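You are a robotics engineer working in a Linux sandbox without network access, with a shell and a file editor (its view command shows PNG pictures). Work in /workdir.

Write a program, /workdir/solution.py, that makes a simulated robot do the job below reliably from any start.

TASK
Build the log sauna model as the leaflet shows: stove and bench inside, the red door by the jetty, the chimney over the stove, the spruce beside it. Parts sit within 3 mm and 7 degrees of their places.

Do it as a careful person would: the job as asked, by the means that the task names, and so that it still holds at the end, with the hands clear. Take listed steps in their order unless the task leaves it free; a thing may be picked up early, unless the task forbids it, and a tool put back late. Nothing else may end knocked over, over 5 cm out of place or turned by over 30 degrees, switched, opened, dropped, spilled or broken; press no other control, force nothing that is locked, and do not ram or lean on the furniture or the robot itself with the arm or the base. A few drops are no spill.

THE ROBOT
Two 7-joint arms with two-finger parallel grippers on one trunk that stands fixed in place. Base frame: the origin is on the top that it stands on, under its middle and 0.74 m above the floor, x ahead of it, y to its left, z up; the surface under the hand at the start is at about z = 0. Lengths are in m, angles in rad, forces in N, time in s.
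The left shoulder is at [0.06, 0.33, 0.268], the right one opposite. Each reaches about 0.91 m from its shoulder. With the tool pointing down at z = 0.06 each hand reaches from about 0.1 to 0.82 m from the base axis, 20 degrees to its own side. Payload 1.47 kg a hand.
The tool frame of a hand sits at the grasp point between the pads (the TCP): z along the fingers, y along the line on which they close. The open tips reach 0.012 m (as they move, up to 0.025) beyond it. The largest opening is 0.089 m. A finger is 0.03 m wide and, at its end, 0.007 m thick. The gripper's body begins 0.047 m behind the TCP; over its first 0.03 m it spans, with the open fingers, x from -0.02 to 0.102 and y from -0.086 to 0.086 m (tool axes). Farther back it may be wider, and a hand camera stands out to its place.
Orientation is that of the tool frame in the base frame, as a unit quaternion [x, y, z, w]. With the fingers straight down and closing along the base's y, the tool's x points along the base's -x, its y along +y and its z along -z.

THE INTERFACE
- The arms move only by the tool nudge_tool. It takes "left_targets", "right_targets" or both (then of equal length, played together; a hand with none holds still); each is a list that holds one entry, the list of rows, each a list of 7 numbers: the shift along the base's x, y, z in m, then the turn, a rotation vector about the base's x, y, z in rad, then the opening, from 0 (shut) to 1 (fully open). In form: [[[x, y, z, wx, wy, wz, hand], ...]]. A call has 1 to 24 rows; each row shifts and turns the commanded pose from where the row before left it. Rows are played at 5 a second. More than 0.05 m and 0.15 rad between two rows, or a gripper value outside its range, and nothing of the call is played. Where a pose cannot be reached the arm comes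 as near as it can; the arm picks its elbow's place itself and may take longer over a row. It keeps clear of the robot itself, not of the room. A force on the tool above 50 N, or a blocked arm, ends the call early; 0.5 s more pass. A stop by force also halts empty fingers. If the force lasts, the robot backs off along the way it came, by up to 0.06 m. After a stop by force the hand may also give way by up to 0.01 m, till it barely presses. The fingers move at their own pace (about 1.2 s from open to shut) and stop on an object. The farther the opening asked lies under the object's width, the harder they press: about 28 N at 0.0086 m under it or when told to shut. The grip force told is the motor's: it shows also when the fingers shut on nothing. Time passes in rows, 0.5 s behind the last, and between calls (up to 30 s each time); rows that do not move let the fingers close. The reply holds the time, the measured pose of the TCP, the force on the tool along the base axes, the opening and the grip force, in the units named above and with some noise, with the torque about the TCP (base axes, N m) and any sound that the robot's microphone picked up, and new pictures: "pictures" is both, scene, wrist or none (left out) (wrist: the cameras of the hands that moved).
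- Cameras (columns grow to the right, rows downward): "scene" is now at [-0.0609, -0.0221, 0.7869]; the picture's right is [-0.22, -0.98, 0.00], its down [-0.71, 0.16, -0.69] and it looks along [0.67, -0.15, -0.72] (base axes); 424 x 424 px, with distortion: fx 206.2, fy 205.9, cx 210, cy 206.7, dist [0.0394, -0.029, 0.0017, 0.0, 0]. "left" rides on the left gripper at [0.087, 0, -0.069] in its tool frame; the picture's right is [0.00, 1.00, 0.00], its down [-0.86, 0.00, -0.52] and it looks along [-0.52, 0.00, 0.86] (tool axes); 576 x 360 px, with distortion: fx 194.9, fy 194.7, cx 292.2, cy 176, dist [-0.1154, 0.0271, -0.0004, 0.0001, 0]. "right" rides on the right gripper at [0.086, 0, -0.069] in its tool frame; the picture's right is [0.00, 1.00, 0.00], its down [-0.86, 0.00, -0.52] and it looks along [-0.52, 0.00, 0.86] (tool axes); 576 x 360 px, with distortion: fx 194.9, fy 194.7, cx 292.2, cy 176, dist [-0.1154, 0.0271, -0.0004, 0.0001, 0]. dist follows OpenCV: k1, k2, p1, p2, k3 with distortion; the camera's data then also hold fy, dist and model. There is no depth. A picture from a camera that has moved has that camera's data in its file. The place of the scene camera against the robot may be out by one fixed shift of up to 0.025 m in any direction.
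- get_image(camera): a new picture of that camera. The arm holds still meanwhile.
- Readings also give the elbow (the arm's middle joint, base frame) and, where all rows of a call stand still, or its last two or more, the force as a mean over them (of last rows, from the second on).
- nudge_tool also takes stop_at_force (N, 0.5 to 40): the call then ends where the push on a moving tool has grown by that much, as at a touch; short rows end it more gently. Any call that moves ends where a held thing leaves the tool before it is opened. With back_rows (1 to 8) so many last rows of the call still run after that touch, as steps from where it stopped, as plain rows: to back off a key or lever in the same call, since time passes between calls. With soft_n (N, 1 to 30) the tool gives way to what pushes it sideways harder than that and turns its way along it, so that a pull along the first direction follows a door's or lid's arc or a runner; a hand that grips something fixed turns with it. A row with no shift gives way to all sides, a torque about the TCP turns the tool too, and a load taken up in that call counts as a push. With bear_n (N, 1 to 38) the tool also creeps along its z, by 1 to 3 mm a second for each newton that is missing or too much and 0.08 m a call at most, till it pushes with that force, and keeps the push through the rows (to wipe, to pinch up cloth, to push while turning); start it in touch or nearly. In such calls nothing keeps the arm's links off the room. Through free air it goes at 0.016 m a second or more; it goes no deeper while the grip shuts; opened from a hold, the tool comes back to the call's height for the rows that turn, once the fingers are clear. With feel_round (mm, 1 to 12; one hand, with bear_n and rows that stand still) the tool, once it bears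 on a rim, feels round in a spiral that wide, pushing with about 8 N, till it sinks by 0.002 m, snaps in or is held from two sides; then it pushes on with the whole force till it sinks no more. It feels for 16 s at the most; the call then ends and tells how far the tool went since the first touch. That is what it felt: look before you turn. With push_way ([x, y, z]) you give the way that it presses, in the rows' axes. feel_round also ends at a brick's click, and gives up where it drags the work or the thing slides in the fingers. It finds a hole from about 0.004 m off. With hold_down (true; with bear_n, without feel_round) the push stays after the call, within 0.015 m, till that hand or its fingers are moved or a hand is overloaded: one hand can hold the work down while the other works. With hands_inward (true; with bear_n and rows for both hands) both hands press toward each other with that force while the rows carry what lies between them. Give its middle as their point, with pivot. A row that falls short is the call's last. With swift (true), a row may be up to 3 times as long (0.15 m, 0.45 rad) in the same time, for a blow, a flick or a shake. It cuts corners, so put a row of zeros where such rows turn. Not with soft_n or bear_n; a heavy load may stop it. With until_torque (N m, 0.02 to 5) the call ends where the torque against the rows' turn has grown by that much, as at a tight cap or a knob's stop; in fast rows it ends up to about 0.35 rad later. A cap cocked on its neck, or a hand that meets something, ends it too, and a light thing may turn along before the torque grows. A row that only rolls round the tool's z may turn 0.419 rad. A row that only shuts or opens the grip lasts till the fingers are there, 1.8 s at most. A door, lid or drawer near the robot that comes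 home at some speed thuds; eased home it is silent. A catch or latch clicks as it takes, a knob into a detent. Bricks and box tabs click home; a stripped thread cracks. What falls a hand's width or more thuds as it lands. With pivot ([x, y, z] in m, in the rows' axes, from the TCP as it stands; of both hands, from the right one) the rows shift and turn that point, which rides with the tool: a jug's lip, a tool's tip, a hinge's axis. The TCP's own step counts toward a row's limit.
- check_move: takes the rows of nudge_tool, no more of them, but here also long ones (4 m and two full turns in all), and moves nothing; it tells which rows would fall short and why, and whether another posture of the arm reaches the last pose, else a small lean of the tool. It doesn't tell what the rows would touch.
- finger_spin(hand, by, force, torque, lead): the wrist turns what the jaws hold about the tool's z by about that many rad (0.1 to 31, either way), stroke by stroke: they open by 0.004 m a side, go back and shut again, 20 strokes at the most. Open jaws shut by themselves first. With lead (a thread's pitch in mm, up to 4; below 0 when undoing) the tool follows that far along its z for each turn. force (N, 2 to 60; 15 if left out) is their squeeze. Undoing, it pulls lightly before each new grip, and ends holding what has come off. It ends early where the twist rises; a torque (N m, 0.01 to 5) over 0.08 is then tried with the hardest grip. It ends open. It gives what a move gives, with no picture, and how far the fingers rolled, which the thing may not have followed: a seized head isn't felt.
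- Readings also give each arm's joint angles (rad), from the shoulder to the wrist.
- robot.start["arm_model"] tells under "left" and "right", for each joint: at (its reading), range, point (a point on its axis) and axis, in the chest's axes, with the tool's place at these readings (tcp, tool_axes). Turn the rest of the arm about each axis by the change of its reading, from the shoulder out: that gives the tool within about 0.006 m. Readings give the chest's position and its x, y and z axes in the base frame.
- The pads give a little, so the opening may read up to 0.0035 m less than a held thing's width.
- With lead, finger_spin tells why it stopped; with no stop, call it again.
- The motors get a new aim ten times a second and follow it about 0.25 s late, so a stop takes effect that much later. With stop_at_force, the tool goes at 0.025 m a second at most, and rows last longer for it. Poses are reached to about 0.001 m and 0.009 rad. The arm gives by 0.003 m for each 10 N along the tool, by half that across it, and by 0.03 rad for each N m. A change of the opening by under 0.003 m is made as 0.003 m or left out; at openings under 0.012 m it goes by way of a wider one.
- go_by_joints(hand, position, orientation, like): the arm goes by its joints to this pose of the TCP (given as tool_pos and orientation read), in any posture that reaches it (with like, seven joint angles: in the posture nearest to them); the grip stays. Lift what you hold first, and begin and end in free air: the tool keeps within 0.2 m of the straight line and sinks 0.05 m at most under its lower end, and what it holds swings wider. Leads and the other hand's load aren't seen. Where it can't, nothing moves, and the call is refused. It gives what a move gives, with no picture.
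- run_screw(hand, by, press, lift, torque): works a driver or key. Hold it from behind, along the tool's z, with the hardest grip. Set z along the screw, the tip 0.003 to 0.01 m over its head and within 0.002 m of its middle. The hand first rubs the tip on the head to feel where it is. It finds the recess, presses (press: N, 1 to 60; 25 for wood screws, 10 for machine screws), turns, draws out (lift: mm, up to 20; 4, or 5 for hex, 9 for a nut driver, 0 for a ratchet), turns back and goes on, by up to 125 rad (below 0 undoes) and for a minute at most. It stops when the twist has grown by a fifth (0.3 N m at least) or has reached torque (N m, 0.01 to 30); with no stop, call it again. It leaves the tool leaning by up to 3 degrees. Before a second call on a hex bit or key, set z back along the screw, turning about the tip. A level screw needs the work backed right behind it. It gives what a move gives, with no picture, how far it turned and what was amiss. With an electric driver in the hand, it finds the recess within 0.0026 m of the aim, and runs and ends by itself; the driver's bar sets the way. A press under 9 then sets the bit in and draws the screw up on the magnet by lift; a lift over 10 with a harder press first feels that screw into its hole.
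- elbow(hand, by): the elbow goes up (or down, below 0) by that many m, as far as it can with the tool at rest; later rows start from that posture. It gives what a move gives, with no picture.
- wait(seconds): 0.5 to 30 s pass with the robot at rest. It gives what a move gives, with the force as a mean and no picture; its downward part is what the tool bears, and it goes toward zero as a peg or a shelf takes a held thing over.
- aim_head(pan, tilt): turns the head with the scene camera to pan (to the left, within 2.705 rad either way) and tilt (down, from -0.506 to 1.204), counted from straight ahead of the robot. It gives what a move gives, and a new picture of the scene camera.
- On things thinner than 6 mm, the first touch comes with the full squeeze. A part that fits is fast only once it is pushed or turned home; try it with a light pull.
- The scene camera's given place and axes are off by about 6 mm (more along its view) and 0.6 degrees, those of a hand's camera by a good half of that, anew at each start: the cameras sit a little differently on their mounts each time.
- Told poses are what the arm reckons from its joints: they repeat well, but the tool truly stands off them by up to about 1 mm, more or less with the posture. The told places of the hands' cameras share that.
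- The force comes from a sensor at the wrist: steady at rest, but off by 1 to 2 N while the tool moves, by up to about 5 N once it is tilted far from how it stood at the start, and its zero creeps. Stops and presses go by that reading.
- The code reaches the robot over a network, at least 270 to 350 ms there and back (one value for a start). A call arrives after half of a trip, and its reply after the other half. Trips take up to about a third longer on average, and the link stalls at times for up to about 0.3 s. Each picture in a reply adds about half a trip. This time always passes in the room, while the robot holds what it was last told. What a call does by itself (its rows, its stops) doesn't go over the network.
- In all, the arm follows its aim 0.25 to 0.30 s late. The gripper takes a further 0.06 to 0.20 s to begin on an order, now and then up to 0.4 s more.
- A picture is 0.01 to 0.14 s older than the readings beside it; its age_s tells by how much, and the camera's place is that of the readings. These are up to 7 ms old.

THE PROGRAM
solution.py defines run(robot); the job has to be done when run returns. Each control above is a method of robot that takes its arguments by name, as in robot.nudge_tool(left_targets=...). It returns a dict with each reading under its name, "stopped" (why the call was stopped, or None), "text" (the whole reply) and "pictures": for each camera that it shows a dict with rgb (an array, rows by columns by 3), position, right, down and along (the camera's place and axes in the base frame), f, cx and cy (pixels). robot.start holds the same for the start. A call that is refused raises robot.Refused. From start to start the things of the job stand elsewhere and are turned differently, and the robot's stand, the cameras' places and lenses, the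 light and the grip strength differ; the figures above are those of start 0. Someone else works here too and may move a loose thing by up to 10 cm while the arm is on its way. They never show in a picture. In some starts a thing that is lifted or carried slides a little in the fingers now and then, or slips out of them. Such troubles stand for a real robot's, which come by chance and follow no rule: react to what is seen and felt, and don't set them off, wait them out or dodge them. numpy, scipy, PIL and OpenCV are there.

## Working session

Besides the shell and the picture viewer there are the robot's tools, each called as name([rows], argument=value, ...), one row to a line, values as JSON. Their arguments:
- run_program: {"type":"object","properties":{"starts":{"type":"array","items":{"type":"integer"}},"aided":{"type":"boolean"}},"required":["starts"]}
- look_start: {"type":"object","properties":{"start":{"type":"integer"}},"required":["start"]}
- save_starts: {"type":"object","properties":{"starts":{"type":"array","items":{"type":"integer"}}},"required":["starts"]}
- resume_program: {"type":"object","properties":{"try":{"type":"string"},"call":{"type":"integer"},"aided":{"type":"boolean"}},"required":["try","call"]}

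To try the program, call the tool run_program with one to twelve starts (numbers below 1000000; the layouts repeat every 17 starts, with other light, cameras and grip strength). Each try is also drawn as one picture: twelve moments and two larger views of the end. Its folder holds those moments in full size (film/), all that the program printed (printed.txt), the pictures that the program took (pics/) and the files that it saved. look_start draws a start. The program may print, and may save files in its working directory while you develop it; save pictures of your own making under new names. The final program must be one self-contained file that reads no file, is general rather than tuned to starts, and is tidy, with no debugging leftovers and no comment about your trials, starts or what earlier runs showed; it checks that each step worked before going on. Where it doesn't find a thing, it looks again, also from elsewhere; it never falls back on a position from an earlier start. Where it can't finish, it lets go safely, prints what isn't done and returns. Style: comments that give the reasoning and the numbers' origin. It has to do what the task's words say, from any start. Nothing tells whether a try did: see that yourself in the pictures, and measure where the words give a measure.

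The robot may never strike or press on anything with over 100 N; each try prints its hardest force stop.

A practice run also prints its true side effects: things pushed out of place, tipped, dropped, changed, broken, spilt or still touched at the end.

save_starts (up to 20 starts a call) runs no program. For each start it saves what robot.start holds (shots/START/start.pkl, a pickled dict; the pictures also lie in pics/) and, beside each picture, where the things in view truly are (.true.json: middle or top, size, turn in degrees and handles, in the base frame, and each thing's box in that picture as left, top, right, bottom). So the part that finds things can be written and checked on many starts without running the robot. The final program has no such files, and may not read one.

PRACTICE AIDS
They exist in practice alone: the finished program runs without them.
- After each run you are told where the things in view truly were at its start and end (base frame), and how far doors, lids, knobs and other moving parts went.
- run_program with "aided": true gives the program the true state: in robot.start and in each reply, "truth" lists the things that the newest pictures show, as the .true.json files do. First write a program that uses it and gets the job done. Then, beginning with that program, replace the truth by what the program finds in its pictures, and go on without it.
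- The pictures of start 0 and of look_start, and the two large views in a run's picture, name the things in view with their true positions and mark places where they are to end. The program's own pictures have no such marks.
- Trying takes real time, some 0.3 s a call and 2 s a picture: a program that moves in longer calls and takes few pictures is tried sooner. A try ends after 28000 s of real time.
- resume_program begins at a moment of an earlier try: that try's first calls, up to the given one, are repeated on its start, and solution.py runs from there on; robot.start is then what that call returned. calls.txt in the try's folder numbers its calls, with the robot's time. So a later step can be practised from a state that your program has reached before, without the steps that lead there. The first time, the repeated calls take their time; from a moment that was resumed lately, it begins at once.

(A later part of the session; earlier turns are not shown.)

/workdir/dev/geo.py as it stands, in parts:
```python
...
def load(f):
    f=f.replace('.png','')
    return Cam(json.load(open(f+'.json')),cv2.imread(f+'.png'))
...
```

```bash
cd /workdir; cut -c1-200 runs/005_start0/printed.txt | awk '{ $4="";$5=""; print}' | sed 's/err.*\] \[\(.*,.*\)/\1/' | head -60; cat > dev/sheet.py <<'E'
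import pickle,sys,cv2,numpy as np
def sheet(run,tags,out,cols=2,sc=1.6,crop=(0,300,0,576)):
    S=pickle.load(open(f'runs/{run}/snaps.pkl','rb'))
    ims=[]
    for i,s in enumerate(S):
        if s['tag'] in tags or i in tags:
            im=cv2.resize(np.ascontiguousarray(s['pic']['rgb'][crop[0]:crop[1],crop[2]:crop[3],::-1]),None,fx=sc,fy=sc,interpolation=cv2.INTER_CUBIC)
            cv2.putText(im,f"{i} {s['tag']}",(5,20),0,0.7,(0,0,255),2); ims.append(im)
    while len(ims)%cols: ims.append(ims[0]*0)
    cv2.imwrite(out,np.vstack([np.hstack(ims[i:i+cols]) for i in range(0,len(ims),cols)]))
E
python3 -c "
import sys;sys.path.insert(0,'dev')
from sheet import *
sheet('005_start0',['plinthc','sill'],'v/a.png')
sheet('005_start0',['door','chim'],'v/b.png')
sheet('005_start0',['short','gable'],'v/c.png')
sheet('005_start0',['bench','roof'],'v/d.png',3,1.8,(20,280,120,470))
sheet('005_start0',['leaf'],'v/e.png')
"
```

```text
left mv [0.35   ] 0.155, -0.588, -0.532, 2.286, -0.288, 1.382, -2.187] [-0.53 -0.49 0. 2.3 -0. 1.33 -2.47] 2.9
right mv [   0.3] 1.178, -0.105, -0.852, 1.909, -0.082, 1.304, -1.29] [ 0.29 -0.07 0. 1.91 -0. 1.3 -1.35] 6.2
right mv [   0.299] 1.18, -0.106, -0.85, 1.913, -0.084, 1.304, -1.292] [ 0.29 -0.07 0. 1.91 -0. 1.3 -1.35] 7.4
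right mv [   0.156] 1.22, 0.059, -0.768, 2.208, 0.052, 0.895, -1.67] [ 0.46 0.04 0. 2.21 -0. 0.89 -1.63] 9.2
right mv [   0.156] 1.22, 0.052, -0.766, 2.213, 0.049, 0.894, -1.665] [ 0.46 0.04 0. 2.21 -0. 0.89 -1.63] 10.3
right mv [   0.156] 1.321, 0.152, -0.894, 2.142, 0.15, 0.906, -1.232] [ 0.45 0.1 0. 2.14 -0. 0.9 -1.12] 12.6
right mv [   0.156] 1.339, 0.271, -0.986, 2.059, 0.276, 0.948, -0.576] [ 0.41 0.16 0. 2.07 -0. 0.92 -0.38] 15.4
right mv [   0.156] 1.396, 0.342, -1.121, 2.051, 0.375, 0.97, 0.079] [ 0.35 0.16 0. 2.06 -0. 0.92 0.35] 18.3
right mv [   0.156] 1.566, 0.382, -1.346, 2.117, 0.456, 0.99, 0.763] [ 0.31 0.1 0. 2.14 -0. 0.9 1.09] 21.1
right mv [   0.156] 1.787, 0.529, -1.6, 2.213, 0.625, 1.037, 1.4] [ 0.3 0.01 0. 2.25 -0. 0.88 1.87] 24.0
right mv [   0.156] 1.869, 0.672, -1.689, 2.253, 0.759, 1.119, 1.85] [ 0.33 -0.04 0. 2.3 -0. 0.88 2.42] 26.5
right mv [   0.079] 1.611, 0.639, -1.274, 2.201, 0.799, 0.908, 1.41] [ 0.4 0.21 0. 2.26 -0. 0.68 1.97] 29.0
right mv [   0.079] 1.442, 0.356, -1.066, 2.283, 0.469, 0.744, 0.038] [ 0.39 0.17 0. 2.31 -0. 0.66 0.39] 33.1
right mv [   0.079] 1.103, 0.257, -0.75, 2.276, 0.279, 0.698, -1.419] [ 0.36 0.19 0. 2.29 -0. 0.67 -1.21] 37.2
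right mv [   0.067] 1.084, 0.442, -0.682, 2.08, 0.403, 0.75, -1.421] [ 0.43 0.35 0. 2.09 -0. 0.7 -1.14] 39.9
right mv [   0.067] 1.396, 0.548, -0.967, 2.094, 0.627, 0.819, 0.047] [ 0.48 0.32 0. 2.13 -0. 0.69 0.48] 44.8
right mv [   0.067] 1.506, 0.819, -1.164, 1.955, 0.904, 1.019, 1.482] [ 0.5 0.4 0. 2.02 -0. 0.73 2.07] 48.9
low door [0.5785635   ]
right mv [   0.15] 1.597, 0.717, -1.326, 1.901, 0.766, 1.162, 1.552] [ 0.5 0.26 0. 1.95 -0. 0.93 2.07] 51.0
right mv [0.579   ] 1.166, 1.052, -1.0, 1.004, 0.824, 1.445, 1.768] [ 0.7 0.82 0. 1.06 -0. 1.26 2.09] 52.9
right mv [0.579   1.199, 1.147, -0.972, 1.11, 0.908, 1.293, 1.716] [ 0.7 0.9 0. 1.17 -0. 1.07 2.09] 54.5
low door [0.56486136   ]
right mv [0.565   1.229, 1.044, -0.881, 1.253, 0.803, 1.197, 0.84] [ 0.7 0.83 0. 1.29 -0. 1.01 1.22] 57.4
low door [0.56486136   ]
right mv [0.565   1.164, 0.929, -0.731, 1.358, 0.649, 1.094, -0.185] [ 0.68 0.78 0. 1.38 -0. 0.98 0.15] 60.6
low door [0.58876858   ]
right mv [0.589   0.974, 0.902, -0.506, 1.279, 0.449, 1.07, -1.503] [ 0.64 0.84 0. 1.29 -0. 1.02 -1.28] 64.3
low chim [0.38786136   ]
right mv [0.588   ] 0.96, 0.799, -0.517, 1.194, 0.382, 1.239, -1.463] [ 0.64 0.74 0. 1.2 -0. 1.2 -1.27] 66.4
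right mv [0.388   ] 1.737, 0.248, -0.946, 2.089, 0.253, 0.922, 0.127] [ 0.83 0.15 0. 2.1 -0. 0.9 0.31] 69.7
right mv [0.388   ] 1.67, 0.384, -0.876, 2.14, 0.417, 0.792, 0.01] [ 0.83 0.25 0. 2.15 -0. 0.73 0.31] 71.0
low chim [0.38786136   ]
right mv [0.388   ] 1.805, 0.527, -1.016, 2.063, 0.592, 0.871, 0.97] [ 0.86 0.29 0. 2.09 -0. 0.75 1.38] 74.3
low short [   0.07084]
right mv [0.387   ] 1.913, 0.424, -1.15, 2.021, 0.468, 0.988, 1.047] [0.86 0.19 0. 2.04 0. 0.91 1.38] 76.1
right mv [   0.15 ] 0.836, 0.34, -1.031, 2.037, 0.361, 0.956, -1.951] [-0.12 0.18 0. 2.05 -0. 0.91 -1.69] 80.4
right mv [   0.085] 0.749, 0.468, -0.922, 2.093, 0.52, 0.817, -2.061] [-0.12 0.29 0. 2.11 -0. 0.74 -1.69] 81.9
low short [   0.07084]
right mv [   0.085] 1.028, 0.648, -1.218, 2.114, 0.77, 0.941, -0.625] [-0.1 0.25 0. 2.18 -0. 0.72 -0.1 ] 85.9
low short [   0.07084]
right mv [   0.085] 1.11, 0.904, -1.36, 2.046, 1.016, 1.124, 0.836] [-0.07 0.29 0. 2.12 -0. 0.73 1.51] 90.1
low gable [   0.08953965]
right mv [   0.105] 1.009, 0.625, -1.36, 2.135, 0.756, 1.307, 0.016] [-0.21 0.17 0. 2.18 0.19 1.05 0.46] 93.0
low gable [   0.08953965]
right mv [   0.105] 1.037, 0.581, -1.257, 2.091, 0.51, 1.23, -0.515] [-0.1 0.21 0. 2.12 -0.03 1.11 -0.08] 95.8
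low gable [   0.08953965]
right mv [   0.105] 1.227, 0.449, -1.286, 2.232, 0.246, 0.993, -1.018] [-0. 0.14 0. 2.23 -0.25 1. -0.63] 98.7
low bench [   0.06728 ]
right mv [   0.15 ] 1.377, 0.38, -1.459, 2.19, 0.166, 1.103, -0.983] [ 0. 0.06 0. 2.18 -0.23 1.12 -0.66] 100.6
right mv [   0.15 ] 0.255, 0.698, -0.798, 1.497, 0.518, 1.171, -2.028] [-0.33 0.54 0. 1.53 -0. 1.07 -1.73] 102.7
right mv [   0.08 ] 0.244, 0.787, -0.759, 1.569, 0.6, 1.026, -2.079] [-0.33 0.63 0. 1.59 -0. 0.92 -1.73] 103.9
low bench [   0.06728 ]
right mv [   0.08 ] 0.419, 0.827, -0.949, 1.662, 0.757, 1.054, -1.119] [-0.32 0.57 0. 1.69 -0. 0.88 -0.67] 107.2
low bench [   0.06728 ]
right mv [   0.08 ] 0.518, 0.92, -1.08, 1.646, 0.885, 1.143, -0.106] [-0.29 0.56 0. 1.71 -0. 0.87 0.41] 110.6
low bench [   0.06728 ]
right mv [   0.08 ] 0.548, 1.052, -1.192, 1.557, 1.019, 1.251, 0.927] [-0.27 0.61 0. 1.62 -0. 0.9 1.48] 113.9
low bench [   0.06728 ]
right mv [   0.08 ] 0.506, 1.141, -1.248, 1.459, 1.094, 1.326, 1.796] [-0.28 0.67 0. 1.53 -0. 0.94 2.34] 116.7
right mv [   0.15 ] 0.506, 1.063, -1.325, 1.396, 1.025, 1.443, 1.824] [-0.28 0.58 0. 1.46 -0. 1.1 2.34] 118.7
```

View /workdir/v/a.png

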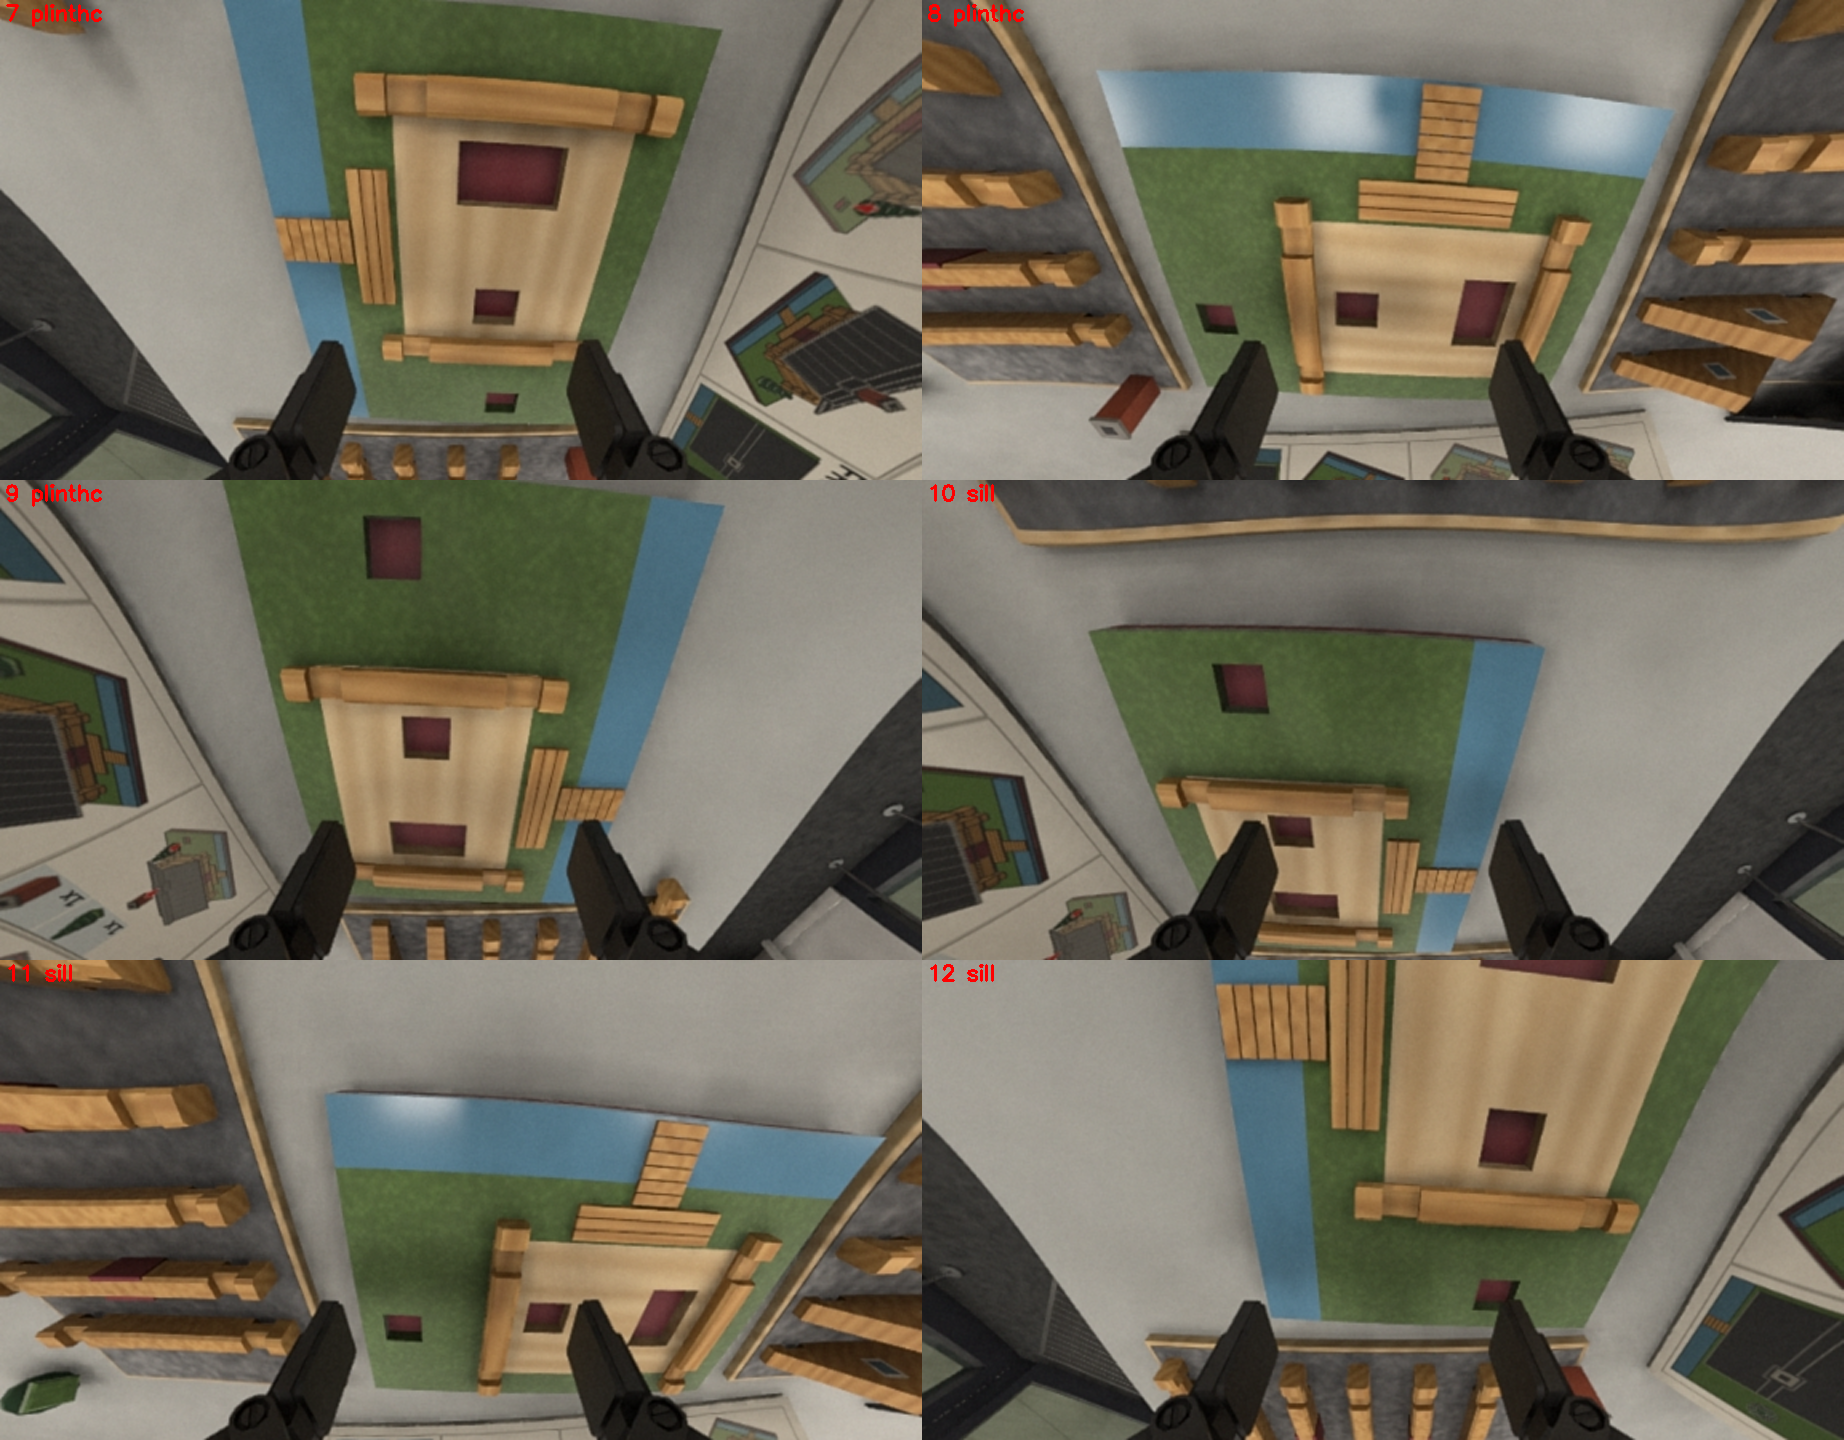

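View /workdir/v/e.png

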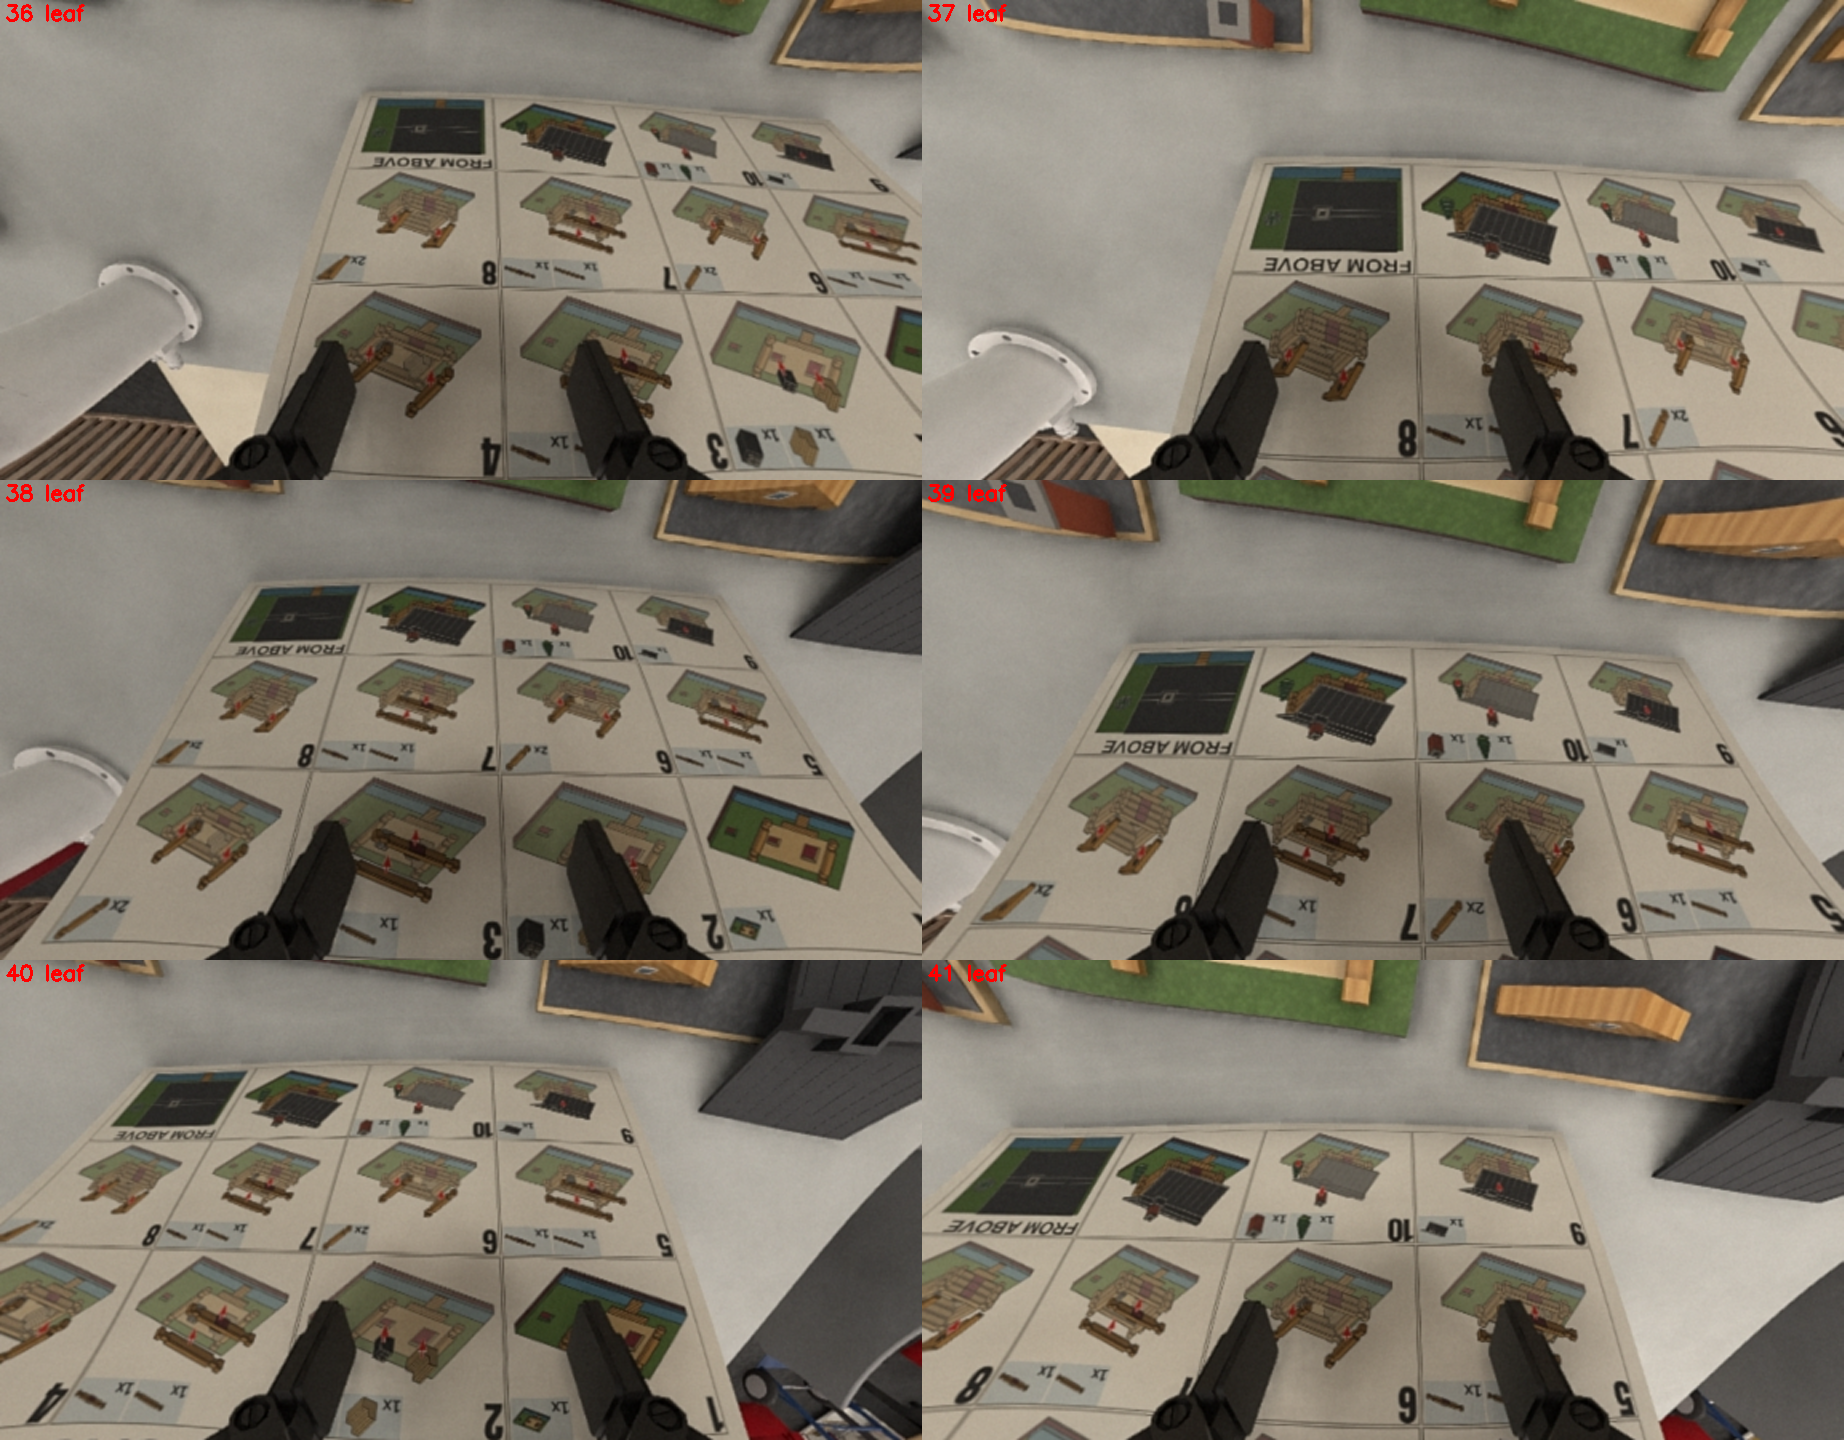

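View /workdir/v/d.png

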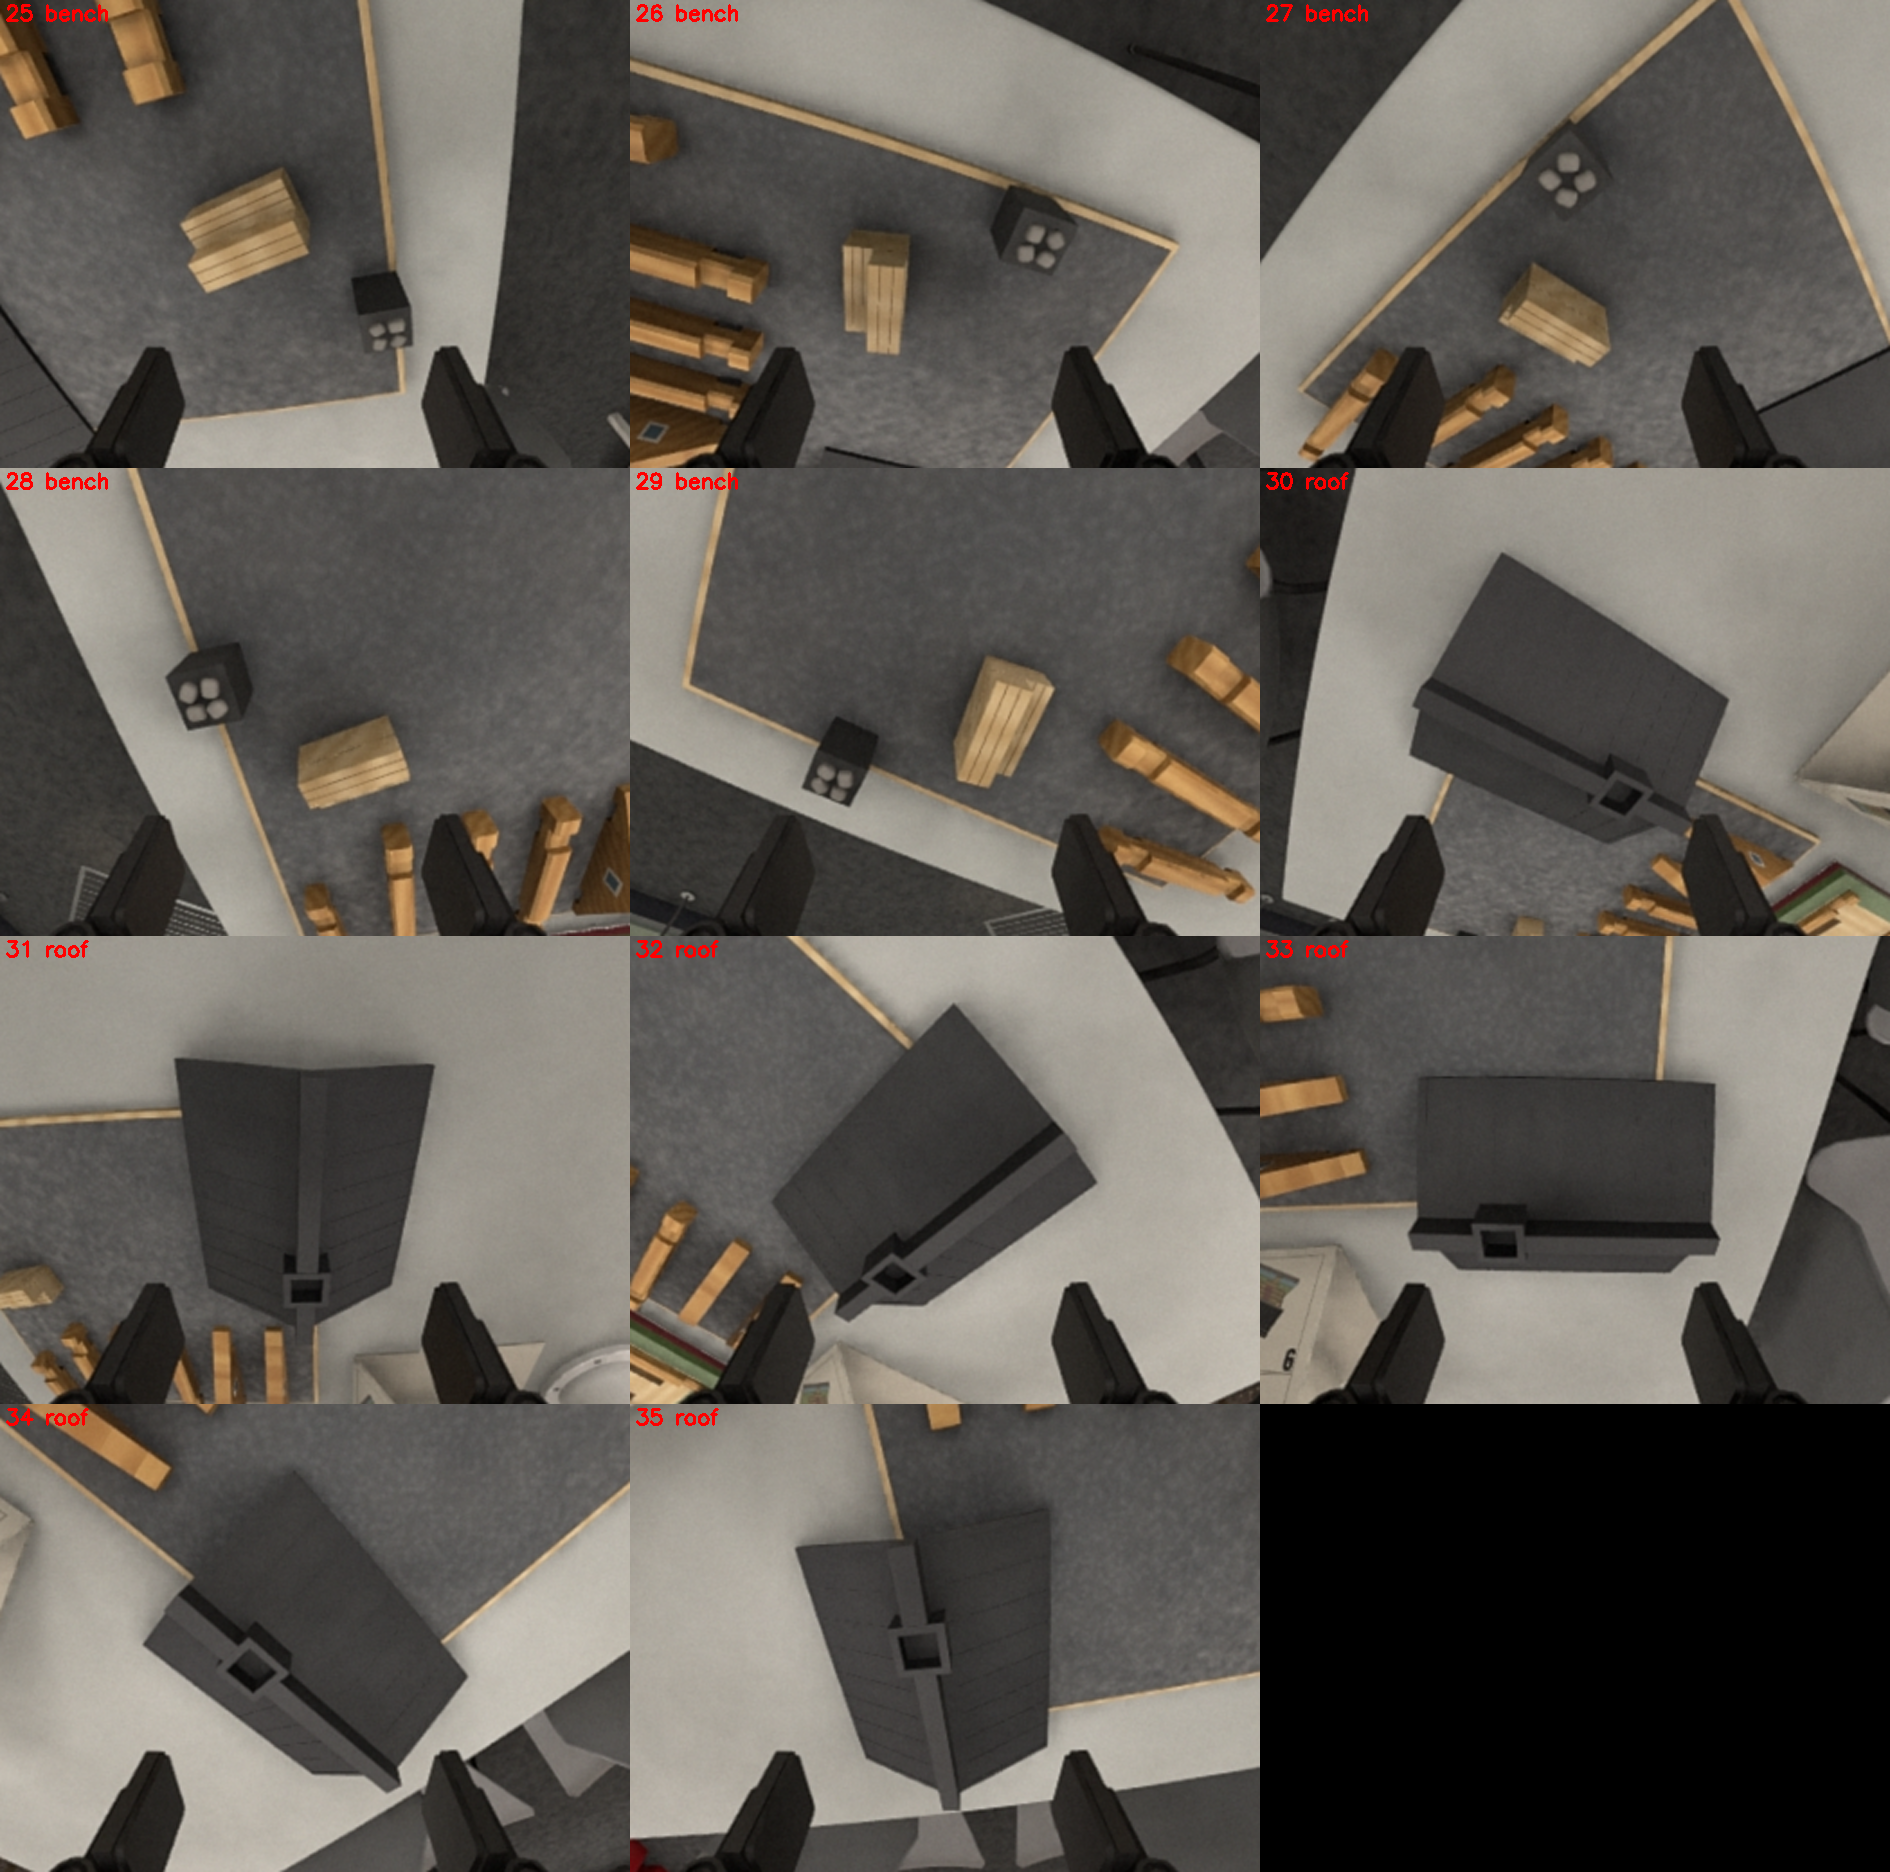

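```bash
cd /workdir; ls dev v runs
```

```text
dev:
basic.py
geo.py
kin.py
sheet.py

runs:
002_start5
003_start0
004_start0
005_start0

v:
a.png
all.png
b.png
c.png
d.png
e.png
s0_left.png
s0_right.png
s0_scene.png
w0.png
w1.png
w2.png
```

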